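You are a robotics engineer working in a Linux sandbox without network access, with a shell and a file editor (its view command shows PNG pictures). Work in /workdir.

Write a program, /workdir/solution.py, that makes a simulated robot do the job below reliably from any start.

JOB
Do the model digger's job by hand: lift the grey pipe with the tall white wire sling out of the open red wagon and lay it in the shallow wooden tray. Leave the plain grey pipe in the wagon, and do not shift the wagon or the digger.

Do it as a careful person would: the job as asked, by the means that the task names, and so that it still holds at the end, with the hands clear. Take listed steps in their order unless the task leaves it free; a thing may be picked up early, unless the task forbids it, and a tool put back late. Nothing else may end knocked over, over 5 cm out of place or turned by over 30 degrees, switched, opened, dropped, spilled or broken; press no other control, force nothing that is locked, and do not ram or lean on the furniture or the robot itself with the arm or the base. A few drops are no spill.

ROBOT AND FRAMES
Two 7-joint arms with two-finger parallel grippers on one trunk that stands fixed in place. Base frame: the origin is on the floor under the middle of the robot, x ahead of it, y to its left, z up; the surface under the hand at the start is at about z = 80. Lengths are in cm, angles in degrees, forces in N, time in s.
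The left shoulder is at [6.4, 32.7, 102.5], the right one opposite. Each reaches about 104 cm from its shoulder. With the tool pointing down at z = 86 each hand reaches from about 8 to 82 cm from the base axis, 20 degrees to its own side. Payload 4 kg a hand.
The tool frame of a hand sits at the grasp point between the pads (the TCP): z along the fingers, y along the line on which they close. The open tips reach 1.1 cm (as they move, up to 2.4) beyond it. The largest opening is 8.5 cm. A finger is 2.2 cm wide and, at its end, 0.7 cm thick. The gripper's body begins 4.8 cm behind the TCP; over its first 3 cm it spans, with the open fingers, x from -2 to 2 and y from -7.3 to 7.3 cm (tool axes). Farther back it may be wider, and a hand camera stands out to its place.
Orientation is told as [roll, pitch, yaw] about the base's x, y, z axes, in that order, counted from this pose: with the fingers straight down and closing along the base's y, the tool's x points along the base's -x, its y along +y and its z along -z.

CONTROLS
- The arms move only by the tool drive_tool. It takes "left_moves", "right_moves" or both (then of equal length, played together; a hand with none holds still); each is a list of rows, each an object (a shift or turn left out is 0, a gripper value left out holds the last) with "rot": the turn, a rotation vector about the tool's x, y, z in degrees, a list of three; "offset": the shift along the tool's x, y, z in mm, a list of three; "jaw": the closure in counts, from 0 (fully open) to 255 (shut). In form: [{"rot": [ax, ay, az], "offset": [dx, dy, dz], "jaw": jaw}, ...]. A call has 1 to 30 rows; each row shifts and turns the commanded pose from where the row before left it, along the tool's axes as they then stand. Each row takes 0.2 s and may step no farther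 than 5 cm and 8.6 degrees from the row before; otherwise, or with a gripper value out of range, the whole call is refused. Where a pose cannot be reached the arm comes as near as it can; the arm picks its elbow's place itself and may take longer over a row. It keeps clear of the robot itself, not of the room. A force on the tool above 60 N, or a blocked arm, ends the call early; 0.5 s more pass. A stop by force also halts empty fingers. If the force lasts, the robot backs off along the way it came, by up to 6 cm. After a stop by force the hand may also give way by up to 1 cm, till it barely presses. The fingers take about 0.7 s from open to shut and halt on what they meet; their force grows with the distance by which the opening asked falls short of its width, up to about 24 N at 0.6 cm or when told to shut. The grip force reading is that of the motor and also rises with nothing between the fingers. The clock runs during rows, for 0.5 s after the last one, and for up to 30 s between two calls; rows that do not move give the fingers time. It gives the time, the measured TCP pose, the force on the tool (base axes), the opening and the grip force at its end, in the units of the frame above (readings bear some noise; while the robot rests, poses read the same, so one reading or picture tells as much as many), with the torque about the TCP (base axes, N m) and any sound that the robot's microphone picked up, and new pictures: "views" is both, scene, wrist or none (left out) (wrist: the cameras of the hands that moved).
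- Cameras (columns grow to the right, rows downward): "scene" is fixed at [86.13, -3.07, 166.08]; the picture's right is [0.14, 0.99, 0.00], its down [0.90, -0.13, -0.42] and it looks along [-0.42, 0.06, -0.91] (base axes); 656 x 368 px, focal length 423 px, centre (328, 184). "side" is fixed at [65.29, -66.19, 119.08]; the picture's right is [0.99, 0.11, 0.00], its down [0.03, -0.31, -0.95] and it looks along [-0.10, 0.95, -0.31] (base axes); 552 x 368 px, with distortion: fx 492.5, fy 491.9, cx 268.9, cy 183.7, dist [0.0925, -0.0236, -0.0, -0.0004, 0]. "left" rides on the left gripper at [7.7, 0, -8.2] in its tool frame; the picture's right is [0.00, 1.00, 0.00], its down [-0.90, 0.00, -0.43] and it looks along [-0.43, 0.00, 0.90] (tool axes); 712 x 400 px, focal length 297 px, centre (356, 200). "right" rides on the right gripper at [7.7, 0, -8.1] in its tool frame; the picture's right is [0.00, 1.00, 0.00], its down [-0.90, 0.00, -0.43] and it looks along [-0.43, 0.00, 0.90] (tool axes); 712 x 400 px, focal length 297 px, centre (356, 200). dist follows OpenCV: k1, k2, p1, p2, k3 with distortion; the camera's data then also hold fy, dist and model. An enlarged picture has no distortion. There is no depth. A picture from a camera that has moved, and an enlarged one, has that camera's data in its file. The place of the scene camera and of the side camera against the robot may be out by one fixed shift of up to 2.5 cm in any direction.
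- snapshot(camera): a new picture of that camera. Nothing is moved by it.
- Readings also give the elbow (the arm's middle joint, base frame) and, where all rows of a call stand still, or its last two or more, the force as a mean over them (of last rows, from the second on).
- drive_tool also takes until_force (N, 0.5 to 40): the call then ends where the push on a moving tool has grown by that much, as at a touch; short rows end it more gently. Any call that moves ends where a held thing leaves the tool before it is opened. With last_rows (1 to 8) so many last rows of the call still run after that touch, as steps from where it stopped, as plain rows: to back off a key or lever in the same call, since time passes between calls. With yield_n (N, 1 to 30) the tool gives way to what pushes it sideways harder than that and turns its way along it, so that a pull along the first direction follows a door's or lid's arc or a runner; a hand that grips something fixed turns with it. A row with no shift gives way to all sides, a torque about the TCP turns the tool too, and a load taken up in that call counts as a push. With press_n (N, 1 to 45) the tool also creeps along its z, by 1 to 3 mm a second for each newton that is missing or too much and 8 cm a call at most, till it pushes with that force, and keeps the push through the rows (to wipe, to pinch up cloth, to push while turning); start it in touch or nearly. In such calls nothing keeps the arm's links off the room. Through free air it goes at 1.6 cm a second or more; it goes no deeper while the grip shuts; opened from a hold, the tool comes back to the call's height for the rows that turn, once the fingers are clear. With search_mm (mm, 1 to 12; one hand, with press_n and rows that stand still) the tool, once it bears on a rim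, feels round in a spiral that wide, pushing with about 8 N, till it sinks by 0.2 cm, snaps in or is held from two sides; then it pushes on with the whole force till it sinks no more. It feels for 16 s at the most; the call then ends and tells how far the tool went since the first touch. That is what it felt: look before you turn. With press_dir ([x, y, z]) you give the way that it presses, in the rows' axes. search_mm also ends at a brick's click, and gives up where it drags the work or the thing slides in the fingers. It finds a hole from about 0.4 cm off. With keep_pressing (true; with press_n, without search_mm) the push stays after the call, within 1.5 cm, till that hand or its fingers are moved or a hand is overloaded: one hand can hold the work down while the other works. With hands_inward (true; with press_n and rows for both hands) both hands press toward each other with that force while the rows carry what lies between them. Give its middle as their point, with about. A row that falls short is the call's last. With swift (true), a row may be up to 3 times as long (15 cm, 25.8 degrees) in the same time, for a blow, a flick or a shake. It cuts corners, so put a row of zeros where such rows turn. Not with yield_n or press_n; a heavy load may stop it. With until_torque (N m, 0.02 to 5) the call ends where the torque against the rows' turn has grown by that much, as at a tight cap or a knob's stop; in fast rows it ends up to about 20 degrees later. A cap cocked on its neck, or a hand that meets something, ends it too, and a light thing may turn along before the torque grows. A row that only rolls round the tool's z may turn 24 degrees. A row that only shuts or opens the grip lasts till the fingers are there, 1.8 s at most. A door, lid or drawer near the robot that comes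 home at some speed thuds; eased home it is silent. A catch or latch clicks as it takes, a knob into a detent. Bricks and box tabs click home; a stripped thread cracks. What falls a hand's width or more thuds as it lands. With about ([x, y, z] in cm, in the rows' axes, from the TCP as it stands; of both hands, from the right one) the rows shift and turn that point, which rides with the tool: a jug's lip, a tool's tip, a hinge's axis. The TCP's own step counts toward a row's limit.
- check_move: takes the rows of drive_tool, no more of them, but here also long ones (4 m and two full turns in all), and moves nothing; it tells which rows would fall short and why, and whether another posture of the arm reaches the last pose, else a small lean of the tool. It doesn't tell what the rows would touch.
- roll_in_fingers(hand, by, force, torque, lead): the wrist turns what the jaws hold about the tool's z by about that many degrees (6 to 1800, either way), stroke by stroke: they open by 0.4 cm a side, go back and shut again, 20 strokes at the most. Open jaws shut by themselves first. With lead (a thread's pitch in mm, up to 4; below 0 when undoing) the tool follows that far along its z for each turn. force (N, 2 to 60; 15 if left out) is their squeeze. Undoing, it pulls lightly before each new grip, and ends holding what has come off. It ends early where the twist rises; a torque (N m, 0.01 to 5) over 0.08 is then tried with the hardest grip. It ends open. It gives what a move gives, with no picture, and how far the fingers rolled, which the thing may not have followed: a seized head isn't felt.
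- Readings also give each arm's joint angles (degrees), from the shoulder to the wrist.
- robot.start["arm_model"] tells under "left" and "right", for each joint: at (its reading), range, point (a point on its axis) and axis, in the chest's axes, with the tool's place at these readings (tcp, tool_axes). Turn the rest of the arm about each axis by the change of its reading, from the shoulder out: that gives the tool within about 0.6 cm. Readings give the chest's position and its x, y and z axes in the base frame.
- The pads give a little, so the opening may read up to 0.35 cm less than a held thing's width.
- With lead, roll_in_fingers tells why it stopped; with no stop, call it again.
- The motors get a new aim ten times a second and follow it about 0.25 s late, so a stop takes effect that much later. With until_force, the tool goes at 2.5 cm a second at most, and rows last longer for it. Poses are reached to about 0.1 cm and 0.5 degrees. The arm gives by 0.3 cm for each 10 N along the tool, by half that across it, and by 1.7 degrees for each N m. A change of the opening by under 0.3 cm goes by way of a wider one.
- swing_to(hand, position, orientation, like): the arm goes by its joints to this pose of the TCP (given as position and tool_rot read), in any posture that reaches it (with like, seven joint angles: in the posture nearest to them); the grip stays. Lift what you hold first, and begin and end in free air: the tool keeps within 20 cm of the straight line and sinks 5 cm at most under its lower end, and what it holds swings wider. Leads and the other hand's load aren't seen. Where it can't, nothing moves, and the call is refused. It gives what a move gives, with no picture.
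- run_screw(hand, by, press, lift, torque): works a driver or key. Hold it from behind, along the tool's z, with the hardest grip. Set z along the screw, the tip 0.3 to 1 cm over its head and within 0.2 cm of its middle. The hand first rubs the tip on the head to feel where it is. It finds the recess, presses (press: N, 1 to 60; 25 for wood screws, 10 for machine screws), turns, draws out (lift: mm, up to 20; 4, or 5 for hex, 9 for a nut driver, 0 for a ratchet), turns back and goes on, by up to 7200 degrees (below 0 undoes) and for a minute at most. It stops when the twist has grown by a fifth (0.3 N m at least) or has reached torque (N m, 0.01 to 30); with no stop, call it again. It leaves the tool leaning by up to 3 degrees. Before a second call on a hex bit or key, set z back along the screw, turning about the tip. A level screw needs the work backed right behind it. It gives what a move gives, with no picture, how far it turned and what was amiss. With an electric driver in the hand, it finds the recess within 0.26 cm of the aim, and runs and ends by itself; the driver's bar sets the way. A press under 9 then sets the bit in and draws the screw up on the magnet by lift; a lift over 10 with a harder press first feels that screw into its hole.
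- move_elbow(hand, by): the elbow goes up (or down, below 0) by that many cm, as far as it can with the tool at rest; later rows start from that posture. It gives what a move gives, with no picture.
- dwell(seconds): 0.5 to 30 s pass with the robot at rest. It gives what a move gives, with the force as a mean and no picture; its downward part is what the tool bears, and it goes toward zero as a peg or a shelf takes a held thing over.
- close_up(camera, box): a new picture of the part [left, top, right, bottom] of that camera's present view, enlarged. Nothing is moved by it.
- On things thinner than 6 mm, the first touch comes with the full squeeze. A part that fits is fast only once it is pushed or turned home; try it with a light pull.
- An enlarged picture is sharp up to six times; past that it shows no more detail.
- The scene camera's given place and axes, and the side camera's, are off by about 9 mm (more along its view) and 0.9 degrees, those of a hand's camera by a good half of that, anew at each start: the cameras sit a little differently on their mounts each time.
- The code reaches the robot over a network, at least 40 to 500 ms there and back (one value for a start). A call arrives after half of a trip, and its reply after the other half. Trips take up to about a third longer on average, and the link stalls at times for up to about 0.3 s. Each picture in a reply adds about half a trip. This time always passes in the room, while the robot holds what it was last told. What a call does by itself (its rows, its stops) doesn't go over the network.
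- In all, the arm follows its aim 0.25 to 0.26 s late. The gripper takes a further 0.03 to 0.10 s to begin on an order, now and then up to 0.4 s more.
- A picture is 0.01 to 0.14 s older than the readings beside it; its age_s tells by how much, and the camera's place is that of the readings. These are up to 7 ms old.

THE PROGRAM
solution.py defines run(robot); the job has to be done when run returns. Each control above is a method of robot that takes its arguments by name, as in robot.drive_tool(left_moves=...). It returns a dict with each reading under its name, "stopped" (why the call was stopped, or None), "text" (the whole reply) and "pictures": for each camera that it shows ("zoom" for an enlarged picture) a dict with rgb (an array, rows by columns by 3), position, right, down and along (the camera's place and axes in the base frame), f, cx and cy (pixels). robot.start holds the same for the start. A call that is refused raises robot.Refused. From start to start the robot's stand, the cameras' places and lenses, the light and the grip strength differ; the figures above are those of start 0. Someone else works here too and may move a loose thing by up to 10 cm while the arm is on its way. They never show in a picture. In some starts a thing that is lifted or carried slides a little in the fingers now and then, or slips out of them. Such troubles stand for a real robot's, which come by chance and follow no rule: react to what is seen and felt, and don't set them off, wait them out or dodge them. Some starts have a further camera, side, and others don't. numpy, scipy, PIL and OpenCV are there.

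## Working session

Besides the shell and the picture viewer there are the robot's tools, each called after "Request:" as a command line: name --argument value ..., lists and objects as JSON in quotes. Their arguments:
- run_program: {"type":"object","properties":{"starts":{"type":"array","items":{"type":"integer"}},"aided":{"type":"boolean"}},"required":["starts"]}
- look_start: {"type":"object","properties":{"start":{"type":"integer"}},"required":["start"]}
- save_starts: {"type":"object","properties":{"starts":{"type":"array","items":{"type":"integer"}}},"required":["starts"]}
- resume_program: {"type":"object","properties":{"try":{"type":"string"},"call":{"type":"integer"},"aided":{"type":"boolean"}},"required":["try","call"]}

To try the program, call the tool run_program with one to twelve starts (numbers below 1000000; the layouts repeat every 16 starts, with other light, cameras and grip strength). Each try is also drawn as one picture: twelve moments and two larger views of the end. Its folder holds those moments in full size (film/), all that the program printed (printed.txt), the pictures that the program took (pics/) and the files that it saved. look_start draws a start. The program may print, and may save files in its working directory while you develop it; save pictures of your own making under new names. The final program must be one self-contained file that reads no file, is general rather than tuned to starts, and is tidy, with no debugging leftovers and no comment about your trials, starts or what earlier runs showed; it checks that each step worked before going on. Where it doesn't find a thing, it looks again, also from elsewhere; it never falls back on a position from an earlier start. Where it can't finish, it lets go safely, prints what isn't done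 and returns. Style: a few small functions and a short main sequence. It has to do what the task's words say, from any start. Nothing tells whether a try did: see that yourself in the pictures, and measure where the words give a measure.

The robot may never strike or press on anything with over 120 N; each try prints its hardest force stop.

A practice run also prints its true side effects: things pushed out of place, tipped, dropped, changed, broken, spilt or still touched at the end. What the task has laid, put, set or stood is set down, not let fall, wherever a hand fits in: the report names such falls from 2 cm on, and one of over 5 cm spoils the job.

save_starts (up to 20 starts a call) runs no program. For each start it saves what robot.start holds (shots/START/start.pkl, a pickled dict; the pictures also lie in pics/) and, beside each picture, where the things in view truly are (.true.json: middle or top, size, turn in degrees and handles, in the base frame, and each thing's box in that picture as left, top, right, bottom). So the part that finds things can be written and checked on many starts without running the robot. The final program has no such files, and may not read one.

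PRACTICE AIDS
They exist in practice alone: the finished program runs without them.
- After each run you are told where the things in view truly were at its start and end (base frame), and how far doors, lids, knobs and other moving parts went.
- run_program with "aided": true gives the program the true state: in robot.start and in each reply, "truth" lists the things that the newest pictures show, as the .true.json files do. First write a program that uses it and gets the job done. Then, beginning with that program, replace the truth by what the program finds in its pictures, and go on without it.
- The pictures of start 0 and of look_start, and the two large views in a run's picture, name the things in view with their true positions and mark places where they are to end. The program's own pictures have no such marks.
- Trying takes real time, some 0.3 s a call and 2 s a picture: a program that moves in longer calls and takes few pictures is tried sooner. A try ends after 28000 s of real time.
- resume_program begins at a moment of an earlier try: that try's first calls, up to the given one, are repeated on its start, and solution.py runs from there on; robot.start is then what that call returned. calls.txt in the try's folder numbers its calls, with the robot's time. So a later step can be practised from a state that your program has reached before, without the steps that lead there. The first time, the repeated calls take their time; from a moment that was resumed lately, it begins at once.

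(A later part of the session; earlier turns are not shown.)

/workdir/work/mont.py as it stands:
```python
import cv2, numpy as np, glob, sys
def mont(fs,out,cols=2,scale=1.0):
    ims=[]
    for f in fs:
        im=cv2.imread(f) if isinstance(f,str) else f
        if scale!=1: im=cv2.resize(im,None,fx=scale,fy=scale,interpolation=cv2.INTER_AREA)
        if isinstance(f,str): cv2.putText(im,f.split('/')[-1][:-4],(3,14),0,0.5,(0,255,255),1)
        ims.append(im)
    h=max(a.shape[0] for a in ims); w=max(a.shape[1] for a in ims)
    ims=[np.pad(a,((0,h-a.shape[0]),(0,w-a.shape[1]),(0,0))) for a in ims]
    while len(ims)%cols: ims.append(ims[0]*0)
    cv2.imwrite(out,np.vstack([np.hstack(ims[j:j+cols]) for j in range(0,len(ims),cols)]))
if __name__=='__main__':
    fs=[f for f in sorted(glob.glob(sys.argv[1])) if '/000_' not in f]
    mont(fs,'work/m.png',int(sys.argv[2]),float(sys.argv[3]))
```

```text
truly, at the end (base frame, cm): pipe with the wire sling middle [67.5, 1.8, 83.5], turned -90.0 degrees; pipe tray top [61.0, 0.0, 80.3], turned -90.0 degrees; pipe tray middle [61.0, 0.0, 81.0], turned -90.0 degrees; grey pipe middle [76.4, 3.0, 86.3], turned -90.0 degrees; lifting hook middle [80.8, 4.3, 98.3], turned to -0.0 degrees (shut 0.0, open 70.0); bucket link middle [82.0, 4.0, 101.2], turned to 0.0 degrees (shut 0.0, open 80.0); brown digger bucket middle [83.1, 3.7, 96.9], turned -117.0 degrees; digger coupler middle [82.7, 3.9, 99.6], turned to -0.0 degrees (shut 0.0, open 22.0); red wagon middle [79.4, 2.6, 84.0], turned -90.0 degrees; bucket rocker middle [83.2, 3.7, 101.9], turned to -0.0 degrees (shut 0.0, open 80.0); red wagon second wheelset middle [79.4, -3.8, 82.3], turned to -2.0 degrees (shut 0.0, open 360.0); red wagon first wheelset middle [79.4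, -9.0, 82.3], turned to -2.0 degrees (shut 0.0, open 360.0); red wagon coupling loop middle [79.4, -12.1, 83.3], turned to -0.0 degrees (shut 0.0, open 50.0); servo push rod middle [85.0, 1.8, 104.2], turned to 0.0 degrees (shut 0.0, open 80.0); red wagon third wheelset middle [79.4, 8.6, 82.3], turned to -2.0 degrees (shut 0.0, open 360.0); servo horn middle [87.1, 1.4, 106.1], turned to -0.0 degrees (shut 0.0, open 80.0)
truly, parts that move: bucket link turns from 0 (shut) to 80 (open) degrees: 0 at the start, 0 to 0 on the way, 0 at the end; bucket rocker turns from 0 (shut) to 80 (open) degrees: -0 at the start, -0 to -0 on the way, -0 at the end; red wagon coupling loop turns from 0 (shut) to 50 (open) degrees: -0 at the start, -0 to -0 on the way, -0 at the end; digger coupler turns from 0 (shut) to 22 (open) degrees: -0 at the start, -0 to -0 on the way, -0 at the end; red wagon first wheelset turns from 0 (shut) to 360 (open) degrees: 0 at the start, -3 to 0 on the way, -2 at the end; servo push rod turns from 0 (shut) to 80 (open) degrees: 0 at the start, 0 to 0 on the way, 0 at the end; red wagon second wheelset turns from 0 (shut) to 360 (open) degrees: 0 at the start, -2 to 0 on the way, -2 at the end; servo horn turns from 0 (shut) to 80 (open) degrees: -0 at the start, -0 to -0 on the way, -0 at the end
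06] ang 0.47 None [39.7, 49.0, 15.5, 86.5, -23.7, -15.0, 65.1] F [0.2, 0.6, -0.6] open 0.06
go right [77.68  2.06 95.41] err [ 0.03 -0.02 -0.1 ] ang 0.28 None [41.3, 46.9, 17.2, 87.9, -24.3, -14.2, 65.3] F [0.4, 0.3, -0.1] open 0.06
lifted None [('pipe with', [78.1, 2.7, 92.2], -91.0, 1, [88.0, 96.4]), ('grey pipe', [76.4, 3.0, 86.3], -90.0, 0, [85.1, 87.4]), ('red wagon', [79.4, 2.6, 84.0], -90.0, 0, [81.6, 86.3])]
go right [60.58 -0.64 95.41] err [2.33 0.27 0.16] ang 0.27 stopped in row 12 (right hand): the held thing left the tool; the commanded pose is now the measured one [51.8, 34.9, 17.6, 115.6, -28.5, -30.0, 65.3] F [-0.1, 0.3, -0.3] open 0.02
over None [('pipe with', [67.5, 1.8, 83.5], -90.0, 36, [79.5, 87.4]), ('pipe tray', [61.0, 0.0, 81.0], -90.0, 0, [80.0, 82.0]), ('grey pipe', [76.4, 3.0, 86.3], -90.0, 0, [85.1, 87.4]), ('red wagon', [79.4, 2.6, 84.0], -90.0, 0, [81.6, 86.3])]
go right [60.58 -0.64 87.91] err [ 0.04 -0.07 -0.01] ang 0.27 None [50.8, 44.4, 13.4, 120.7, -25.5, -43.7, 57.5] F [0.3, -0.2, -0.7] open 0.02
go right [60.58 -0.64 86.91] err [-0.1   0.04  0.04] ang 0.27 None [50.4, 45.6, 12.8, 120.7, -25.0, -44.8, 56.4] F [-0.5, 1.3, 0.0] open 0.02
down None [('pipe with', [67.5, 1.8, 83.5], -90.0, 36, [79.5, 87.4]), ('pipe tray', [61.0, 0.0, 81.0], -90.0, 0, [80.0, 82.0]), ('grey pipe', [76.4, 3.0, 86.3], -90.0, 0, [85.1, 87.4]), ('red wagon', [79.4, 2.6, 84.0], -90.0, 0, [81.6, 86.3])]
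jaw 190 2.2 0.0 [0.0, 0.3, 0.1] [-0.02, -0.01, 0.01]
open None [('pipe with', [67.5, 1.8, 83.5], -90.0, 36, [79.5, 87.4]), ('pipe tray', [61.0, 0.0, 81.0], -90.0, 0, [80.0, 82.0]), ('grey pipe', [76.4, 3.0, 86.3], -90.0, 0, [85.1, 87.4]), ('red wagon', [79.4, 2.6, 84.0], -90.0, 0, [81.6, 86.3])]
go right [55.39 -2.04 89.78] err [-0.   -0.14  0.06] ang 0.27 None [54.7, 39.1, 13.2, 129.5, -28.3, -47.0, 57.1] F [-0.7, 0.9, -0.4] open 2.2
go right [52.   -3.   99.67] err [-0.1   0.04 -0.09] ang 0.55 None [65.3, 21.4, 20.8, 131.3, -42.0, -34.4, 74.3] F [-0.1, -0.3, 0.3] open 2.2
end None [('pipe with', [67.5, 1.8, 83.5], -90.0, 36, [79.5, 87.4]), ('pipe tray', [61.0, 0.0, 81.0], -90.0, 0, [80.0, 82.0]), ('grey pipe', [76.4, 3.0, 86.3], -90.0, 0, [85.1, 87.4]), ('red wagon', [79.4, 2.6, 84.0], -90.0, 0, [81.6, 86.3])]
end None [('pipe with', [67.5, 1.8, 83.5], -90.0, 36, [79.5, 87.4]), ('pipe tray', [61.0, 0.0, 81.0], -90.0, 0, [80.0, 82.0]), ('grey pipe', [76.4, 3.0, 86.3], -90.0, 0, [85.1, 87.4]), ('red wagon', [79.4, 2.6, 84.0], -90.0, 0, [81.6, 86.3])]

start 3: the program ran to its end; ended at 31 s after 25 calls; force stops 0; side effects: none; picture: runs/004_start3/film.png
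truly, at the start (base frame, cm): pipe with the wire sling middle [78.9, 7.7, 89.2], turned -90.0 degrees; pipe tray top [61.0, 5.0, 80.3], turned -90.0 degrees; pipe tray middle [61.0, 5.0, 81.0], turned -90.0 degrees; lifting hook middle [80.8, 9.3, 98.3], turned to -0.0 degrees (shut 0.0, open 70.0); bucket link middle [82.0, 9.0, 101.2], turned to 0.0 degrees (shut 0.0, open 80.0); bucket rocker middle [83.2, 8.7, 101.9], turned to -0.0 degrees (shut 0.0, open 80.0); digger coupler middle [82.7, 8.9, 99.6], turned to -0.0 degrees (shut 0.0, open 22.0); servo push rod middle [85.1, 6.8, 104.3], turned to 0.0 degrees (shut 0.0, open 80.0); grey pipe middle [76.5, 7.9, 86.3], turned -90.0 degrees; brown digger bucket middle [83.1, 8.7, 96.9], turned -117.0 degrees; red wagon coupling loop middle [79.4, -7.2, 83.3], turned to -0.0 degrees (shut 0.0, open 50.0)
truly, at the end (base frame, cm): pipe with the wire sling middle [60.9, 5.0, 84.4], turned -90.0 degrees; pipe tray top [61.0, 5.0, 80.3], turned -90.0 degrees; pipe tray middle [61.0, 5.0, 81.0], turned -90.0 degrees; grey pipe middle [76.6, 8.1, 86.3], turned -90.0 degrees; lifting hook middle [80.8, 9.3, 98.3], turned to -0.0 degrees (shut 0.0, open 70.0); bucket link middle [82.0, 9.0, 101.2], turned to 0.0 degrees (shut 0.0, open 80.0); brown digger bucket middle [83.1, 8.7, 96.9], turned -117.0 degrees; digger coupler middle [82.7, 8.9, 99.6], turned to -0.0 degrees (shut 0.0, open 22.0); bucket rocker middle [83.2, 8.7, 101.9], turned to -0.0 degrees (shut 0.0, open 80.0); red wagon middle [79.4, 7.7, 84.0], turned -90.0 degrees; red wagon second wheelset middle [79.4, 1.3, 82.3], turned to -6.8 degrees (shut 0.0, open 360.0); red wagon first wheelset middle [79.4, -3.9, 82.3], turned to -6.8 degrees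 (shut 0.0, open 360.0); red wagon coupling loop middle [79.4, -7.0, 83.3], turned to -0.0 degrees (shut 0.0, open 50.0); servo push rod middle [85.1, 6.8, 104.2], turned to 0.0 degrees (shut 0.0, open 80.0); red wagon third wheelset middle [79.4, 13.7, 82.3], turned to -6.8 degrees (shut 0.0, open 360.0); digger stick middle [87.1, 7.7, 105.3], turned to -0.0 degrees (shut 0.0, open 28.0)
truly, parts that move: lifting hook turns from 0 (shut) to 70 (open) degrees: -0 at the start, -0 to -0 on the way, -0 at the end; bucket link turns from 0 (shut) to 80 (open) degrees: 0 at the start, 0 to 0 on the way, 0 at the end; bucket rocker turns from 0 (shut) to 80 (open) degrees: -0 at the start, -0 to -0 on the way, -0 at the end; digger coupler turns from 0 (shut) to 22 (open) degrees: -0 at the start, -0 to -0 on the way, -0 at the end; servo push rod turns from 0 (shut) to 80 (open) degrees: 0 at the start, 0 to 0 on the way, 0 at the end; red wagon coupling loop turns from 0 (shut) to 50 (open) degrees: -0 at the start, -0 to -0 on the way, -0 at the end; digger stick turns from 0 (shut) to 28 (open) degrees: -0 at the start, -0 to -0 on the way, -0 at the end; red wagon second wheelset turns from 0 (shut) to 360 (open) degrees: 0 at the start, -8.6 to 0 on the way, -6.8 at the end
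] F [-0.7, -0.2, -0.4] open 0.05
go right [77.68  7.06 95.41] err [ 0.06 -0.02  0.04] ang 0.44 None [51.6, 51.4, 29.7, 81.7, -19.4, -7.7, 50.5] F [0.0, -0.9, -0.2] open 0.05
lifted None [('pipe with', [78.1, 7.7, 92.3], -91.0, 1, [88.1, 96.6]), ('grey pipe', [76.6, 8.1, 86.3], -90.0, 0, [85.1, 87.4]), ('red wagon', [79.4, 7.7, 84.0], -90.0, 0, [81.6, 86.3])]
go right [60.58  4.36 95.41] err [ 0.01 -0.12  0.02] ang 0.36 None [70.5, 39.3, 35.1, 113.5, -28.5, -23.9, 54.1] F [-0.6, -0.1, -0.5] open 0.05
over None [('pipe with', [60.9, 5.0, 92.4], -91.0, 1, [88.2, 96.6]), ('pipe tray', [61.0, 5.0, 81.0], -90.0, 0, [80.0, 82.0]), ('grey pipe', [76.6, 8.1, 86.3], -90.0, 0, [85.1, 87.4]), ('red wagon', [79.4, 7.7, 84.0], -90.0, 0, [81.6, 86.3])]
go right [60.58  4.36 87.91] err [-0.08  0.01 -0.11] ang 0.28 None [66.4, 48.5, 29.0, 114.4, -26.3, -33.3, 47.7] F [-0.3, -0.3, -0.1] open 0.05
go right [60.58  4.36 86.91] err [-0.03  0.04  0.6 ] ang 0.22 stopped in row 5 (right hand): the force on the tool changed by as much as was asked; the commanded pose now lies on the row's line, as far along as the tool got [66.2, 48.9, 28.8, 114.3, -26.2, -33.6, 47.4] F [0.1, -0.7, 0.3] open 0.05
down None [('pipe with', [60.9, 5.0, 84.4], -91.0, 0, [80.4, 88.5]), ('pipe tray', [61.0, 5.0, 81.0], -90.0, 0, [80.0, 82.0]), ('grey pipe', [76.6, 8.1, 86.3], -90.0, 0, [85.1, 87.4]), ('red wagon', [79.4, 7.7, 84.0], -90.0, 0, [81.6, 86.3])]
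jaw 190 2.2 0.0 [-0.3, -0.4, 0.1] [0.01, 0.02, 0.0]
open None [('pipe with', [60.9, 5.0, 84.4], -90.0, 0, [80.4, 88.5]), ('pipe tray', [61.0, 5.0, 81.0], -90.0, 0, [80.0, 82.0]), ('grey pipe', [76.6, 8.1, 86.3], -90.0, 0, [85.1, 87.4]), ('red wagon', [79.4, 7.7, 84.0], -90.0, 0, [81.6, 86.3])]
go right [55.47  2.96 90.35] err [-0.13  0.01  0.  ] ang 0.17 None [72.7, 42.7, 30.9, 122.9, -29.5, -35.3, 49.1] F [1.4, -0.8, -0.1] open 2.2
go right [ 52.08   2.   100.24] err [ 0.06  0.01 -0.04] ang 0.43 None [89.2, 29.0, 47.4, 124.2, -41.7, -21.6, 65.6] F [0.3, -0.3, -0.4] open 2.2
end None [('pipe with', [60.9, 5.0, 84.4], -90.0, 0, [80.4, 88.5]), ('pipe tray', [61.0, 5.0, 81.0], -90.0, 0, [80.0, 82.0]), ('grey pipe', [76.6, 8.1, 86.3], -90.0, 0, [85.1, 87.4]), ('red wagon', [79.4, 7.7, 84.0], -90.0, 0, [81.6, 86.3])]
end None [('pipe with', [60.9, 5.0, 84.4], -90.0, 0, [80.4, 88.5]), ('pipe tray', [61.0, 5.0, 81.0], -90.0, 0, [80.0, 82.0]), ('grey pipe', [76.6, 8.1, 86.3], -90.0, 0, [85.1, 87.4]), ('red wagon', [79.4, 7.7, 84.0], -90.0, 0, [81.6, 86.3])]

start 4: the program ran to its end; ended at 31 s after 25 calls; force stops 0; side effects: pipe was pushed out of place; picture: runs/004_start4/film.png
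truly, at the start (base frame, cm): pipe with the wire sling middle [83.9, 2.7, 89.2], turned -90.0 degrees; pipe tray top [66.0, 0.0, 80.3], turned -90.0 degrees; pipe tray middle [66.0, 0.0, 81.0], turned -90.0 degrees
truly, at the end (base frame, cm): pipe with the wire sling middle [66.7, 0.5, 84.4], turned -93.0 degrees; pipe tray top [66.0, 0.0, 80.3], turned -90.0 degrees; pipe tray middle [66.0, 0.0, 81.0], turned -90.0 degrees; grey pipe middle [81.4, 3.3, 86.3], turned -89.0 degrees; lifting hook middle [85.8, 4.3, 98.3], turned to -0.0 degrees (shut 0.0, open 70.0); bucket link middle [87.0, 4.1, 101.2], turned to 0.0 degrees (shut 0.0, open 80.0); brown digger bucket middle [88.1, 3.8, 96.9], turned -117.0 degrees; digger coupler middle [87.7, 3.9, 99.6], turned to -0.0 degrees (shut 0.0, open 22.0); bucket rocker middle [88.2, 3.8, 101.9], turned to -0.0 degrees (shut 0.0, open 80.0); red wagon middle [84.4, 2.7, 84.0], turned -90.0 degrees; red wagon second wheelset middle [84.4, -3.6, 82.3], turned to -8.2 degrees (shut 0.0, open 360.0); red wagon first wheelset middle [84.3, -8.8, 82.3], turned to -8.1 degrees (shut 0.0, open 360.0); red wagon coupling loop middle [84.3, -11.9, 83.3], turned to -0.0 degrees (shut 0.0, open 50.0); servo push rod middle [90.0, 1.8, 104.2], turned to 0.0 degrees (shut 0.0, open 80.0); red wagon third wheelset middle [84.4, 8.8, 82.3], turned to -8.7 degrees (shut 0.0, open 360.0); servo horn middle [92.1, 1.4, 106.1], turned to -0.0 degrees (shut 0.0, open 80.0)
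truly, parts that move: lifting hook turns from 0 (shut) to 70 (open) degrees: -0 at the start, -0 to -0 on the way, -0 at the end; bucket link turns from 0 (shut) to 80 (open) degrees: 0 at the start, 0 to 0 on the way, 0 at the end; digger coupler turns from 0 (shut) to 22 (open) degrees: -0 at the start, -0 to -0 on the way, -0 at the end; bucket rocker turns from 0 (shut) to 80 (open) degrees: -0 at the start, -0 to -0 on the way, -0 at the end; servo push rod turns from 0 (shut) to 80 (open) degrees: 0 at the start, 0 to 0 on the way, 0 at the end; servo horn turns from 0 (shut) to 80 (open) degrees: -0 at the start, -0 to -0 on the way, -0 at the end; digger stick turns from 0 (shut) to 28 (open) degrees: -0 at the start, -0 to -0 on the way, -0 at the end; red wagon second wheelset turns from 0 (shut) to 360 (open) degrees: 0 at the start, -8.2 to 0 on the way, -8.2 at the end
.9] F [0.1, -0.4, 0.0] open 0.01
go right [82.68  2.06 95.41] err [-0.04  0.06  0.01] ang 0.14 None [39.5, 51.6, 20.4, 77.5, -11.8, -7.6, 51.9] F [-0.9, 0.2, -0.8] open 0.01
lifted None [('pipe with', [83.3, 3.2, 92.4], -93.0, 2, [88.3, 96.6]), ('grey pipe', [81.4, 3.3, 86.3], -89.0, 66, [84.7, 87.8]), ('red wagon', [84.4, 2.7, 84.0], -90.0, 0, [81.6, 86.3])]
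go right [65.58 -0.64 95.41] err [ 0.06 -0.03 -0.  ] ang 0.2 None [54.8, 37.8, 26.4, 112.3, -16.9, -26.1, 52.0] F [0.6, 0.1, 0.0] open 0.01
over None [('pipe with', [66.3, 0.8, 92.6], -93.0, 2, [88.5, 96.7]), ('pipe tray', [66.0, 0.0, 81.0], -90.0, 0, [80.0, 82.0]), ('grey pipe', [81.4, 3.3, 86.3], -89.0, 66, [84.7, 87.8]), ('red wagon', [84.4, 2.7, 84.0], -90.0, 0, [81.6, 86.3])]
go right [65.58 -0.64 87.91] err [-0.05  0.02 -0.1 ] ang 0.27 None [52.2, 47.4, 22.7, 113.3, -16.0, -35.9, 47.6] F [0.3, -0.2, -0.9] open 0.01
go right [65.58 -0.64 86.91] err [-0.02  0.04  0.43] ang 0.37 stopped in row 5 (right hand): the force on the tool changed by as much as was asked; the commanded pose now lies on the row's line, as far along as the tool got [52.1, 48.0, 22.5, 113.3, -15.9, -36.4, 47.4] F [0.1, -0.3, 0.2] open 0.01
down None [('pipe with', [66.2, 0.8, 84.5], -93.0, 3, [80.4, 88.6]), ('pipe tray', [66.0, 0.0, 81.0], -90.0, 0, [80.0, 82.0]), ('grey pipe', [81.4, 3.3, 86.3], -89.0, 66, [84.7, 87.8]), ('red wagon', [84.4, 2.7, 84.0], -90.0, 0, [81.6, 86.3])]
jaw 190 2.2 0.0 [-0.4, -0.4, -0.5] [0.02, 0.0, 0.01]
open None [('pipe with', [66.7, 0.5, 84.4], -93.0, 0, [80.4, 88.5]), ('pipe tray', [66.0, 0.0, 81.0], -90.0, 0, [80.0, 82.0]), ('grey pipe', [81.4, 3.3, 86.3], -89.0, 66, [84.7, 87.8]), ('red wagon', [84.4, 2.7, 84.0], -90.0, 0, [81.6, 86.3])]
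go right [60.49 -2.04 90.22] err [-0.08  0.01 -0.05] ang 0.47 None [57.2, 41.9, 24.2, 122.8, -18.7, -39.7, 48.9] F [-0.1, -1.0, 0.0] open 2.2
go right [ 57.1   -3.   100.11] err [-0.05 -0.05  0.03] ang 0.47 None [68.2, 25.5, 34.1, 125.1, -26.7, -26.1, 60.6] F [0.1, 0.1, 0.3] open 2.2
end None [('pipe with', [66.7, 0.5, 84.4], -93.0, 0, [80.4, 88.5]), ('pipe tray', [66.0, 0.0, 81.0], -90.0, 0, [80.0, 82.0]), ('grey pipe', [81.4, 3.3, 86.3], -89.0, 66, [84.7, 87.8]), ('red wagon', [84.4, 2.7, 84.0], -90.0, 0, [81.6, 86.3])]
end None [('pipe with', [66.7, 0.5, 84.4], -93.0, 0, [80.4, 88.5]), ('pipe tray', [66.0, 0.0, 81.0], -90.0, 0, [80.0, 82.0]), ('grey pipe', [81.4, 3.3, 86.3], -89.0, 66, [84.7, 87.8]), ('red wagon', [84.4, 2.7, 84.0], -90.0, 0, [81.6, 86.3])]

start 5: the program ran to its end; ended at 32 s after 25 calls; force stops 0; side effects: none; picture: runs/004_start5/film.png
truly, at the start (base frame, cm): pipe with the wire sling middle [78.9, 2.7, 89.2], turned -90.0 degrees; pipe tray top [61.0, 0.0, 80.3], turned -90.0 degrees; pipe tray middle [61.0, 0.0, 81.0], turned -90.0 degrees; bucket link middle [82.0, 4.1, 101.2], turned to 0.0 degrees (shut 0.0, open 80.0)
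truly, at the end (base frame, cm): pipe with the wire sling middle [60.6, -0.3, 84.4], turned -88.0 degrees; pipe tray top [61.0, 0.0, 80.3], turned -90.0 degrees; pipe tray middle [61.0, 0.0, 81.0], turned -90.0 degrees; grey pipe middle [76.7, 2.9, 86.3], turned -90.0 degrees; lifting hook middle [80.8, 4.3, 98.3], turned to -0.0 degrees (shut 0.0, open 70.0); bucket link middle [82.0, 4.1, 101.2], turned to 0.0 degrees (shut 0.0, open 80.0); brown digger bucket middle [83.1, 3.8, 96.9], turned -117.0 degrees; digger coupler middle [82.7, 3.9, 99.6], turned to -0.0 degrees (shut 0.0, open 22.0); red wagon middle [79.4, 2.5, 84.0], turned -90.0 degrees; bucket rocker middle [83.2, 3.8, 101.9], turned to -0.0 degrees (shut 0.0, open 80.0); red wagon second wheelset middle [79.4, -3.8, 82.3], turned to -1.1 degrees (shut 0.0, open 360.0); red wagon first wheelset middle [79.4, -9.0, 82.3], turned to -1.1 degrees (shut 0.0, open 360.0); red wagon coupling loop middle [79.4, -12.1, 83.3], turned to -0.0 degrees (shut 0.0, open 50.0); servo push rod middle [85.0, 1.8, 104.2], turned to 0.0 degrees (shut 0.0, open 80.0); red wagon third wheelset middle [79.4, 8.6, 82.3], turned to -1.2 degrees (shut 0.0, open 360.0); servo horn middle [87.1, 1.4, 106.1], turned to -0.0 degrees (shut 0.0, open 80.0)
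truly, parts that move: bucket link turns from 0 (shut) to 80 (open) degrees: 0 at the start, 0 to 0 on the way, 0 at the end; digger coupler turns from 0 (shut) to 22 (open) degrees: -0 at the start, -0 to -0 on the way, -0 at the end; bucket rocker turns from 0 (shut) to 80 (open) degrees: -0 at the start, -0 to -0 on the way, -0 at the end; servo push rod turns from 0 (shut) to 80 (open) degrees: 0 at the start, 0 to 0 on the way, 0 at the end; servo horn turns from 0 (shut) to 80 (open) degrees: -0 at the start, -0 to -0 on the way, -0 at the end; digger stick turns from 0 (shut) to 28 (open) degrees: -0 at the start, -0 to -0 on the way, -0 at the end; red wagon second wheelset turns from 0 (shut) to 360 (open) degrees: 0 at the start, -1.1 to 0 on the way, -1.1 at the end; red wagon first wheelset turns from 0 (shut) to 360 (open) degrees: 0 at the start, -1.1 to 0 on the way, -1.1 at the end
 58.1] F [0.2, -0.3, -0.3] open 0.08
go right [77.68  2.06 95.41] err [-0.07  0.04  0.03] ang 0.47 None [43.8, 47.2, 21.0, 88.0, -19.6, -13.5, 58.3] F [-1.6, 1.0, -0.7] open 0.08
lifted None [('pipe with', [78.1, 2.8, 92.4], -91.0, 2, [88.3, 96.5]), ('grey pipe', [76.7, 2.9, 86.3], -90.0, 0, [85.1, 87.4]), ('red wagon', [79.4, 2.5, 84.0], -90.0, 0, [81.6, 86.3])]
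go right [60.58 -0.64 95.41] err [-0.01 -0.21  0.08] ang 0.29 None [57.5, 33.9, 22.7, 119.5, -27.0, -30.5, 60.8] F [-0.5, 0.8, 0.6] open 0.08
over None [('pipe with', [60.8, -0.2, 92.5], -90.0, 3, [88.2, 96.8]), ('pipe tray', [61.0, 0.0, 81.0], -90.0, 0, [80.0, 82.0]), ('grey pipe', [76.7, 2.9, 86.3], -90.0, 0, [85.1, 87.4]), ('red wagon', [79.4, 2.5, 84.0], -90.0, 0, [81.6, 86.3])]
go right [60.58 -0.64 87.91] err [ 0.1   0.07 -0.14] ang 0.47 None [53.6, 44.8, 17.7, 120.5, -22.7, -41.9, 53.3] F [0.1, 0.0, -0.4] open 0.08
go right [60.58 -0.64 86.91] err [0.01 0.1  0.35] ang 0.1 stopped in row 5 (right hand): the force on the tool changed by as much as was asked; the commanded pose now lies on the row's line, as far along as the tool got [53.9, 45.8, 17.6, 120.7, -23.2, -43.1, 52.7] F [0.6, -0.2, 0.8] open 0.08
down None [('pipe with', [60.5, -0.2, 84.4], -88.0, 2, [80.4, 88.5]), ('pipe tray', [61.0, 0.0, 81.0], -90.0, 0, [80.0, 82.0]), ('grey pipe', [76.7, 2.9, 86.3], -90.0, 0, [85.1, 87.4]), ('red wagon', [79.4, 2.5, 84.0], -90.0, 0, [81.6, 86.3])]
jaw 190 2.17 0.1 [-1.0, 0.5, 0.1] [-0.01, 0.01, -0.02]
open None [('pipe with', [60.6, -0.3, 84.4], -88.0, 0, [80.4, 88.5]), ('pipe tray', [61.0, 0.0, 81.0], -90.0, 0, [80.0, 82.0]), ('grey pipe', [76.7, 2.9, 86.3], -90.0, 0, [85.1, 87.4]), ('red wagon', [79.4, 2.5, 84.0], -90.0, 0, [81.6, 86.3])]
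go right [55.5  -1.98 90.1 ] err [-0.01 -0.03  0.09] ang 0.1 None [58.8, 39.2, 18.5, 129.4, -26.6, -45.1, 54.0] F [-0.4, 0.5, 0.2] open 2.17
go right [52.11 -2.94 99.99] err [-0.19  0.05 -0.08] ang 0.1 None [70.6, 21.4, 27.6, 131.1, -40.0, -31.7, 71.4] F [-0.7, 1.3, 0.5] open 2.17
end None [('pipe with', [60.6, -0.3, 84.4], -88.0, 0, [80.4, 88.5]), ('pipe tray', [61.0, 0.0, 81.0], -90.0, 0, [80.0, 82.0]), ('grey pipe', [76.7, 2.9, 86.3], -90.0, 0, [85.1, 87.4]), ('red wagon', [79.4, 2.5, 84.0], -90.0, 0, [81.6, 86.3])]
end None [('pipe with', [60.6, -0.3, 84.4], -88.0, 0, [80.4, 88.5]), ('pipe tray', [61.0, 0.0, 81.0], -90.0, 0, [80.0, 82.0]), ('grey pipe', [76.7, 2.9, 86.3], -90.0, 0, [85.1, 87.4]), ('red wagon', [79.4, 2.5, 84.0], -90.0, 0, [81.6, 86.3])]

start 6: the program ran to its end; ended at 40 s after 25 calls; force stops 0; side effects: none; picture: runs/004_start6/film.png
truly, at the start (base frame, cm): pipe with the wire sling middle [78.9, 7.7, 89.2], turned -90.0 degrees; pipe tray top [61.0, 5.0, 80.3], turned -90.0 degrees; pipe tray middle [61.0, 5.0, 81.0], turned -90.0 degrees; lifting hook middle [80.8, 9.3, 98.3], turned to -0.0 degrees (shut 0.0, open 70.0); bucket link middle [82.0, 9.0, 101.2], turned to 0.0 degrees (shut 0.0, open 80.0); bucket rocker middle [83.2, 8.7, 101.9], turned to -0.0 degrees (shut 0.0, open 80.0); digger coupler middle [82.7, 8.9, 99.6], turned to -0.0 degrees (shut 0.0, open 22.0); servo push rod middle [85.1, 6.8, 104.3], turned to 0.0 degrees (shut 0.0, open 80.0); brown digger bucket middle [83.1, 8.7, 96.9], turned -117.0 degrees; grey pipe middle [76.5, 7.9, 86.3], turned -90.0 degrees
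truly, at the end (base frame, cm): pipe with the wire sling middle [60.9, 5.0, 84.4], turned -90.0 degrees; pipe tray top [61.0, 5.0, 80.3], turned -90.0 degrees; pipe tray middle [61.0, 5.0, 81.0], turned -90.0 degrees; grey pipe middle [76.4, 8.0, 86.3], turned -90.0 degrees; lifting hook middle [80.8, 9.3, 98.3], turned to -0.0 degrees (shut 0.0, open 70.0); bucket link middle [82.0, 9.0, 101.2], turned to 0.0 degrees (shut 0.0, open 80.0); brown digger bucket middle [83.1, 8.7, 96.9], turned -117.0 degrees; digger coupler middle [82.7, 8.9, 99.6], turned to -0.0 degrees (shut 0.0, open 22.0); bucket rocker middle [83.2, 8.7, 101.9], turned to -0.0 degrees (shut 0.0, open 80.0); red wagon middle [79.4, 7.6, 84.0], turned -90.0 degrees; red wagon second wheelset middle [79.4, 1.3, 82.3], turned to -5.2 degrees (shut 0.0, open 360.0); red wagon first wheelset middle [79.4, -3.9, 82.3], turned to -5.2 degrees (shut 0.0, open 360.0); red wagon coupling loop middle [79.4, -7.0, 83.3], turned to -0.0 degrees (shut 0.0, open 50.0); servo push rod middle [85.1, 6.8, 104.2], turned to 0.0 degrees (shut 0.0, open 80.0); red wagon third wheelset middle [79.4, 13.7, 82.3], turned to -5.2 degrees (shut 0.0, open 360.0); servo horn middle [87.1, 6.4, 106.1], turned to -0.0 degrees (shut 0.0, open 80.0)
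truly, parts that move: lifting hook turns from 0 (shut) to 70 (open) degrees: -0 at the start, -0 to -0 on the way, -0 at the end; bucket link turns from 0 (shut) to 80 (open) degrees: 0 at the start, 0 to 0 on the way, 0 at the end; bucket rocker turns from 0 (shut) to 80 (open) degrees: -0 at the start, -0 to -0 on the way, -0 at the end; digger coupler turns from 0 (shut) to 22 (open) degrees: -0 at the start, -0 to -0 on the way, -0 at the end; servo push rod turns from 0 (shut) to 80 (open) degrees: 0 at the start, 0 to 0 on the way, 0 at the end; servo horn turns from 0 (shut) to 80 (open) degrees: -0 at the start, -0 to -0 on the way, -0 at the end; digger stick turns from 0 (shut) to 28 (open) degrees: -0 at the start, -0 to -0 on the way, -0 at the end; red wagon second wheelset turns from 0 (shut) to 360 (open) degrees: 0 at the start, -5.2 to 0 on the way, -5.2 at the end
 49.8] F [-1.0, -0.7, -0.3] open 0.1
go right [77.68  7.06 95.41] err [-0.03 -0.05  0.04] ang 0.39 None [52.2, 51.5, 30.5, 81.8, -18.7, -7.5, 49.9] F [-0.2, -1.1, 0.1] open 0.1
lifted None [('pipe with', [78.0, 7.7, 92.4], -90.0, 1, [88.3, 96.6]), ('grey pipe', [76.4, 8.0, 86.3], -90.0, 0, [85.1, 87.4]), ('red wagon', [79.4, 7.6, 84.0], -90.0, 0, [81.6, 86.3])]
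go right [60.58  4.36 95.41] err [-0.01  0.11 -0.04] ang 0.52 None [71.1, 39.7, 35.6, 113.2, -29.4, -23.5, 54.0] F [-0.5, 0.7, -1.3] open 0.1
over None [('pipe with', [60.8, 5.3, 92.3], -91.0, 2, [88.0, 96.7]), ('pipe tray', [61.0, 5.0, 81.0], -90.0, 0, [80.0, 82.0]), ('grey pipe', [76.4, 8.0, 86.3], -90.0, 0, [85.1, 87.4]), ('red wagon', [79.4, 7.6, 84.0], -90.0, 0, [81.6, 86.3])]
go right [60.58  4.36 87.91] err [ 0.1  -0.09 -0.01] ang 0.36 None [65.7, 48.3, 28.5, 114.5, -25.6, -33.7, 47.2] F [-0.2, 0.8, 0.2] open 0.1
go right [60.58  4.36 86.91] err [-0.03  0.01  0.54] ang 0.28 stopped in row 4 (right hand): the force on the tool changed by as much as was asked; the commanded pose now lies on the row's line, as far along as the tool got [66.1, 49.0, 28.8, 114.3, -26.1, -33.5, 47.4] F [0.3, 0.6, -0.1] open 0.1
down None [('pipe with', [60.8, 5.1, 84.4], -90.0, 0, [80.4, 88.5]), ('pipe tray', [61.0, 5.0, 81.0], -90.0, 0, [80.0, 82.0]), ('grey pipe', [76.4, 8.0, 86.3], -90.0, 0, [85.1, 87.4]), ('red wagon', [79.4, 7.6, 84.0], -90.0, 0, [81.6, 86.3])]
jaw 190 2.21 0.0 [-0.2, -0.2, 0.3] [0.01, -0.02, 0.0]
open None [('pipe with', [60.9, 5.0, 84.4], -90.0, 0, [80.4, 88.5]), ('pipe tray', [61.0, 5.0, 81.0], -90.0, 0, [80.0, 82.0]), ('grey pipe', [76.4, 8.0, 86.3], -90.0, 0, [85.1, 87.4]), ('red wagon', [79.4, 7.6, 84.0], -90.0, 0, [81.6, 86.3])]
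go right [55.47  2.93 90.28] err [-0.02  0.04  0.  ] ang 0.28 None [72.6, 42.8, 31.0, 122.7, -29.5, -35.0, 49.2] F [-0.1, -0.5, 0.1] open 2.21
go right [ 52.08   1.97 100.17] err [-0.2  -0.05  0.04] ang 0.26 None [88.6, 28.2, 46.6, 124.8, -40.7, -22.2, 65.0] F [0.2, 0.0, -0.4] open 2.21
end None [('pipe with', [60.9, 5.0, 84.4], -90.0, 0, [80.4, 88.5]), ('pipe tray', [61.0, 5.0, 81.0], -90.0, 0, [80.0, 82.0]), ('grey pipe', [76.4, 8.0, 86.3], -90.0, 0, [85.1, 87.4]), ('red wagon', [79.4, 7.6, 84.0], -90.0, 0, [81.6, 86.3])]
end None [('pipe with', [60.9, 5.0, 84.4], -90.0, 0, [80.4, 88.5]), ('pipe tray', [61.0, 5.0, 81.0], -90.0, 0, [80.0, 82.0]), ('grey pipe', [76.4, 8.0, 86.3], -90.0, 0, [85.1, 87.4]), ('red wagon', [79.4, 7.6, 84.0], -90.0, 0, [81.6, 86.3])]

start 7: the program ran to its end; ended at 39 s after 25 calls; force stops 0; side effects: none; picture: runs/004_start7/film.png
truly, at the start (base frame, cm): pipe with the wire sling middle [83.9, 2.7, 89.2], turned -90.0 degrees; pipe tray top [66.0, 0.0, 80.3], turned -90.0 degrees; pipe tray middle [66.0, 0.0, 81.0], turned -90.0 degrees; tied bundle of pipes middle [82.7, 33.3, 87.2], turned -90.0 degrees; yellow wagon middle [84.4, 32.8, 84.0], turned -90.0 degrees; yellow wagon coupling loop middle [84.4, 18.1, 83.3], turned to -0.0 degrees (shut 0.0, open 50.0); yellow wagon second wheelset middle [84.4, 26.5, 82.3], turned to -0.0 degrees (shut 0.0, open 360.0); yellow wagon first wheelset middle [84.4, 21.2, 82.3], turned to -0.0 degrees (shut 0.0, open 360.0); lifting hook middle [85.8, 4.3, 98.3], turned to -0.0 degrees (shut 0.0, open 70.0); pipe with the small wire loop middle [86.3, 34.5, 87.1], turned -90.0 degrees; grey pipe middle [81.5, 2.9, 86.3], turned -90.0 degrees; red wagon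 fourth wheelset middle [84.4, 13.8, 82.3], turned to 0.0 degrees (shut 0.0, open 360.0); red wagon coupling loop middle [84.4, -12.2, 83.3], turned to -0.0 degrees (shut 0.0, open 50.0); bucket link middle [87.0, 4.0, 101.2], turned to 0.0 degrees (shut 0.0, open 80.0); brown digger bucket middle [88.1, 3.7, 96.9], turned -117.0 degrees; digger coupler middle [87.7, 3.9, 99.6], turned to -0.0 degrees (shut 0.0, open 22.0)
truly, at the end (base frame, cm): pipe with the wire sling middle [66.6, 0.2, 84.4], turned -86.0 degrees; pipe tray top [66.0, 0.0, 80.3], turned -90.0 degrees; pipe tray middle [66.0, 0.0, 81.0], turned -90.0 degrees; grey pipe middle [81.5, 3.1, 86.3], turned -90.0 degrees; lifting hook middle [85.8, 4.3, 98.3], turned to -0.0 degrees (shut 0.0, open 70.0); bucket link middle [87.0, 4.0, 101.2], turned to 0.0 degrees (shut 0.0, open 80.0); brown digger bucket middle [88.1, 3.7, 96.9], turned -117.0 degrees; digger coupler middle [87.7, 3.9, 99.6], turned to -0.0 degrees (shut 0.0, open 22.0); bucket rocker middle [88.2, 3.7, 101.9], turned to -0.0 degrees (shut 0.0, open 80.0); red wagon middle [84.4, 2.6, 84.0], turned -90.0 degrees; red wagon second wheelset middle [84.4, -3.7, 82.3], turned to -5.4 degrees (shut 0.0, open 360.0); red wagon first wheelset middle [84.4, -8.9, 82.3], turned to -5.4 degrees (shut 0.0, open 360.0); red wagon coupling loop middle [84.4, -12.0, 83.3], turned to -0.0 degrees (shut 0.0, open 50.0); servo push rod middle [90.0, 1.8, 104.2], turned to 0.0 degrees (shut 0.0, open 80.0); red wagon third wheelset middle [84.4, 8.7, 82.3], turned to -5.4 degrees (shut 0.0, open 360.0); servo horn middle [92.1, 1.4, 106.1], turned to -0.0 degrees (shut 0.0, open 80.0)
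truly, parts that move: yellow wagon coupling loop turns from 0 (shut) to 50 (open) degrees: -0 at the start, -0 to -0 on the way, -0 at the end; yellow wagon second wheelset turns from 0 (shut) to 360 (open) degrees: -0 at the start, -0 to -0 on the way, -0 at the end; yellow wagon first wheelset turns from 0 (shut) to 360 (open) degrees: -0 at the start, -0 to -0 on the way, -0 at the end; lifting hook turns from 0 (shut) to 70 (open) degrees: -0 at the start, -0 to -0 on the way, -0 at the end; red wagon fourth wheelset turns from 0 (shut) to 360 (open) degrees: 0 at the start, -8.1 to 0 on the way, -5.4 at the end; red wagon coupling loop turns from 0 (shut) to 50 (open) degrees: -0 at the start, -0 to -0 on the way, -0 at the end; bucket link turns from 0 (shut) to 80 (open) degrees: 0 at the start, 0 to 0 on the way, 0 at the end; digger coupler turns from 0 (shut) to 22 (open) degrees: -0 at the start, -0 to -0 on the way, -0 at the end
 -7.6, 41.2] F [0.5, -1.2, 0.2] open 0.0
go right [82.68  2.06 95.41] err [ 0.   -0.03  0.07] ang 0.35 None [40.7, 51.8, 23.0, 77.2, -2.5, -6.4, 41.3] F [-0.4, -0.9, 0.5] open 0.0
lifted None [('pipe with', [83.0, 2.7, 92.5], -87.0, 6, [88.0, 97.0]), ('grey pipe', [81.5, 3.1, 86.3], -90.0, 0, [85.1, 87.4]), ('red wagon', [84.4, 2.6, 84.0], -90.0, 0, [81.6, 86.3])]
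go right [65.58 -0.64 95.41] err [-0.07  0.01 -0.11] ang 0.29 None [58.0, 38.8, 31.1, 112.6, -12.2, -25.7, 45.4] F [0.6, -0.5, 0.3] open 0.0
over None [('pipe with', [65.9, 0.0, 92.2], -87.0, 6, [87.8, 96.7]), ('pipe tray', [66.0, 0.0, 81.0], -90.0, 0, [80.0, 82.0]), ('grey pipe', [81.5, 3.1, 86.3], -90.0, 0, [85.1, 87.4]), ('red wagon', [84.4, 2.6, 84.0], -90.0, 0, [81.6, 86.3])]
go right [65.58 -0.64 87.91] err [ 0.07 -0.06 -0.04] ang 0.29 None [55.3, 48.5, 27.5, 113.7, -12.4, -35.9, 41.6] F [0.9, -0.2, -0.9] open 0.0
go right [65.58 -0.64 86.91] err [0.   0.1  0.48] ang 0.41 stopped in row 5 (right hand): the force on the tool changed by as much as was asked; the commanded pose now lies on the row's line, as far along as the tool got [55.3, 49.1, 27.3, 113.6, -12.6, -36.3, 41.3] F [-0.1, -0.3, 0.8] open 0.0
down None [('pipe with', [66.0, 0.2, 84.4], -87.0, 7, [80.3, 88.6]), ('pipe tray', [66.0, 0.0, 81.0], -90.0, 0, [80.0, 82.0]), ('grey pipe', [81.5, 3.1, 86.3], -90.0, 0, [85.1, 87.4]), ('red wagon', [84.4, 2.6, 84.0], -90.0, 0, [81.6, 86.3])]
jaw 190 2.21 0.0 [-0.1, 0.2, -0.4] [0.01, -0.02, -0.02]
open None [('pipe with', [66.6, 0.2, 84.4], -86.0, 0, [80.4, 88.5]), ('pipe tray', [66.0, 0.0, 81.0], -90.0, 0, [80.0, 82.0]), ('grey pipe', [81.5, 3.1, 86.3], -90.0, 0, [85.1, 87.4]), ('red wagon', [84.4, 2.6, 84.0], -90.0, 0, [81.6, 86.3])]
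go right [60.5  -2.07 90.2 ] err [-0.1   0.09  0.04] ang 0.14 None [60.7, 42.7, 29.4, 122.8, -15.0, -38.2, 43.3] F [-0.5, 0.3, 0.4] open 2.21
go right [ 57.11  -3.03 100.09] err [0.09 0.01 0.03] ang 0.33 None [71.9, 26.5, 39.8, 124.7, -20.8, -24.0, 54.2] F [0.3, -0.9, -0.2] open 2.21
end None [('pipe with', [66.6, 0.2, 84.4], -86.0, 0, [80.4, 88.5]), ('pipe tray', [66.0, 0.0, 81.0], -90.0, 0, [80.0, 82.0]), ('grey pipe', [81.5, 3.1, 86.3], -90.0, 0, [85.1, 87.4]), ('red wagon', [84.4, 2.6, 84.0], -90.0, 0, [81.6, 86.3])]
end None [('pipe with', [66.6, 0.2, 84.4], -86.0, 0, [80.4, 88.5]), ('pipe tray', [66.0, 0.0, 81.0], -90.0, 0, [80.0, 82.0]), ('grey pipe', [81.5, 3.1, 86.3], -90.0, 0, [85.1, 87.4]), ('red wagon', [84.4, 2.6, 84.0], -90.0, 0, [81.6, 86.3])]
```

```bash
cd /workdir; for i in 1 2 4 7; do echo == $i; sed -n 4,12p runs/004_start$i/printed.txt | cut -c1-170 | grep -v '^pre'; done; ls runs/004_start4/pics runs/004_start4/film | tr '\n' ' '; python3 - <<'EOF'
import sys,glob; sys.path.insert(0,'work')
from mont import mont
fs=[]
for i in (1,2,4,7):
    g=[f for f in sorted(glob.glob(f'runs/004_start{i}/pics/*right.png')) if '/000_' not in f]
    fs+=g[2:4]
mont(fs,'work/m.png',2,0.75)
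EOF
```

```text
== 1
go right [78.81  0.75 94.82] err [-0.06 -0.05 -0.12] ang 0.35 None [41.2, 48.0, 20.4, 87.5, -11.3, -13.7, 51.3] F [-0.2, -0.8, 1.5] open 2.19
go right [83.48  2.06 92.21] err [ 0.06  0.17 -0.04] ang 0.41 None [38.4, 55.2, 19.6, 76.0, -10.6, -9.5, 50.7] F [-0.1, -0.4, 0.4] open 2.19
go right [83.48  2.06 92.21] err [-0.01 -0.05 -0.06] ang 0.42 None [39.1, 55.4, 20.6, 76.6, -11.3, -10.3, 50.5] F [0.0, 0.1, 0.3] open 2.19
go right [83.48  2.06 92.21] err [-0.05  0.02  0.08] ang 0.35 None [38.6, 55.1, 19.8, 76.4, -11.1, -9.8, 50.3] F [0.6, -0.1, 0.0] open 2.19
jaw 255 0.08 19.2 [-0.3, -0.1, 1.6] [-0.07, 0.01, 0.0]
go right [83.48  2.06 93.41] err [-0.01  0.02 -0.01] ang 0.47 None [37.9, 53.9, 19.0, 76.1, -10.1, -8.7, 50.7] F [-0.1, 0.3, 0.0] open 0.12
go right [82.68  2.06 95.41] err [ 0.04 -0.03  0.05] ang 0.27 stopped in row 5 (right hand): the held thing left the tool; the commanded pose is now the measured one [40.
lifted None [('pipe with', [85.1, 2.1, 89.2], -93.0, 0, [85.1, 93.2]), ('grey pipe', [81.8, 3.0, 86.3], -90.0, 36, [84.7, 87.9]), ('red wagon', [84.4, 2.6, 84.0], -90.0, 
== 2
go right [73.81  0.75 94.82] err [-0.02 -0.09 -0.07] ang 0.36 None [41.6, 43.3, 15.0, 96.6, -24.1, -19.5, 65.8] F [-0.7, 0.1, -0.6] open 2.18
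go right [78.48  2.06 92.21] err [0.11 0.04 0.08] ang 0.22 None [39.7, 50.4, 15.3, 86.6, -23.8, -16.7, 65.1] F [0.7, -0.8, 0.7] open 2.18
go right [78.48  2.06 92.21] err [-0.04  0.01 -0.06] ang 0.41 None [39.2, 50.4, 14.5, 87.1, -23.3, -17.6, 64.7] F [-0.3, 0.5, 0.0] open 2.18
go right [78.48  2.06 92.21] err [0.08 0.01 0.09] ang 0.51 None [38.9, 50.2, 14.3, 86.8, -22.6, -17.0, 65.0] F [-0.6, 0.0, -0.8] open 2.18
jaw 255 0.06 26.7 [-0.1, 0.0, 0.7] [-0.06, 0.01, 0.01]
go right [78.48  2.06 93.41] err [-0.01  0.    0.06] ang 0.47 None [39.7, 49.0, 15.5, 86.5, -23.7, -15.0, 65.1] F [0.2, 0.6, -0.6] open 0.06
go right [77.68  2.06 95.41] err [ 0.03 -0.02 -0.1 ] ang 0.28 None [41.3, 46.9, 17.2, 87.9, -24.3, -14.2, 65.3] F [0.4, 0.3, -0.1] open 0.06
lifted None [('pipe with', [78.1, 2.7, 92.2], -91.0, 1, [88.0, 96.4]), ('grey pipe', [76.4, 3.0, 86.3], -90.0, 0, [85.1, 87.4]), ('red wagon', [79.4, 2.6, 84.0], -90.0, 0
== 4
go right [78.81  0.75 94.82] err [0.01 0.01 0.07] ang 0.41 None [41.5, 47.9, 20.7, 87.0, -12.6, -12.8, 53.0] F [0.3, 0.6, 0.7] open 2.2
go right [83.48  2.06 92.21] err [-0.03  0.12 -0.03] ang 0.36 None [38.4, 55.1, 19.4, 76.0, -12.2, -9.3, 51.9] F [-0.7, 0.7, -0.2] open 2.2
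go right [83.48  2.06 92.21] err [-0.03  0.04 -0.08] ang 0.23 None [38.2, 55.1, 19.2, 76.5, -12.0, -10.4, 51.9] F [-0.6, -0.4, 0.0] open 2.2
go right [83.48  2.06 92.21] err [ 0.02 -0.08  0.05] ang 0.41 None [38.5, 55.1, 19.7, 76.5, -12.1, -10.2, 52.1] F [-0.6, 0.2, 0.2] open 2.2
jaw 255 0.01 21.0 [0.5, 0.4, 0.2] [-0.03, 0.0, -0.01]
go right [83.48  2.06 93.41] err [ 0.   -0.05 -0.66] ang 0.14 stopped in row 3 (right hand): the held thing left the tool; the commanded pose is now the measured one [38.
go right [82.68  2.06 95.41] err [-0.04  0.06  0.01] ang 0.14 None [39.5, 51.6, 20.4, 77.5, -11.8, -7.6, 51.9] F [-0.9, 0.2, -0.8] open 0.01
lifted None [('pipe with', [83.3, 3.2, 92.4], -93.0, 2, [88.3, 96.6]), ('grey pipe', [81.4, 3.3, 86.3], -89.0, 66, [84.7, 87.8]), ('red wagon', [84.4, 2.7, 84.0], -90.0, 
== 7
go right [78.81  0.75 94.82] err [-0.12 -0.08  0.03] ang 0.42 None [44.2, 48.5, 25.2, 87.5, -4.3, -12.8, 41.8] F [-1.0, 0.0, 0.4] open 2.2
go right [83.48  2.06 92.21] err [ 0.   -0.03 -0.1 ] ang 0.4 None [39.9, 55.6, 22.6, 76.7, -3.3, -10.4, 40.9] F [0.0, -0.2, -0.2] open 2.2
go right [83.48  2.06 92.21] err [0.09 0.1  0.07] ang 0.36 None [40.0, 55.5, 22.7, 75.9, -3.1, -8.9, 41.0] F [0.7, 0.9, 0.3] open 2.2
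go right [83.48  2.06 92.21] err [-0.01 -0.04  0.02] ang 0.41 None [39.9, 55.5, 22.5, 76.8, -3.2, -10.4, 40.9] F [-0.3, 0.2, -1.1] open 2.2
jaw 255 0.0 28.9 [-0.2, 0.1, 1.2] [0.1, 0.03, -0.01]
go right [83.48  2.06 93.41] err [-0.01  0.05  0.1 ] ang 0.35 None [40.0, 54.3, 22.6, 75.8, -2.7, -7.6, 41.2] F [0.5, -1.2, 0.2] open 0.0
go right [82.68  2.06 95.41] err [ 0.   -0.03  0.07] ang 0.35 None [40.7, 51.8, 23.0, 77.2, -2.5, -6.4, 41.3] F [-0.4, -0.9, 0.5] open 0.0
lifted None [('pipe with', [83.0, 2.7, 92.5], -87.0, 6, [88.0, 97.0]), ('grey pipe', [81.5, 3.1, 86.3], -90.0, 0, [85.1, 87.4]), ('red wagon', [84.4, 2.6, 84.0], -90.0, 0
runs/004_start4/film: 00_0s.png 01_6s.png 02_6s.png 03_12s.png 04_18s.png 05_18s.png 06_24s.png 07_24s.png 08_30s.png 09_30s.png 10_30s.png 11_31s.png  runs/004_start4/pics: 000_left.json 000_left.png 000_right.json 000_right.png 000_scene.json 000_scene.png 000_side.json 000_side.png 002_right.json 002_right.png 005_right.json 005_right.png 014_right.json 014_right.png 017_right.json 017_right.png 020_right.json 020_right.png 021_zoom.json 021_zoom.png 024_right.json 024_right.png 029_right.json 029_right.png 030_scene.json 030_scene.png 
```

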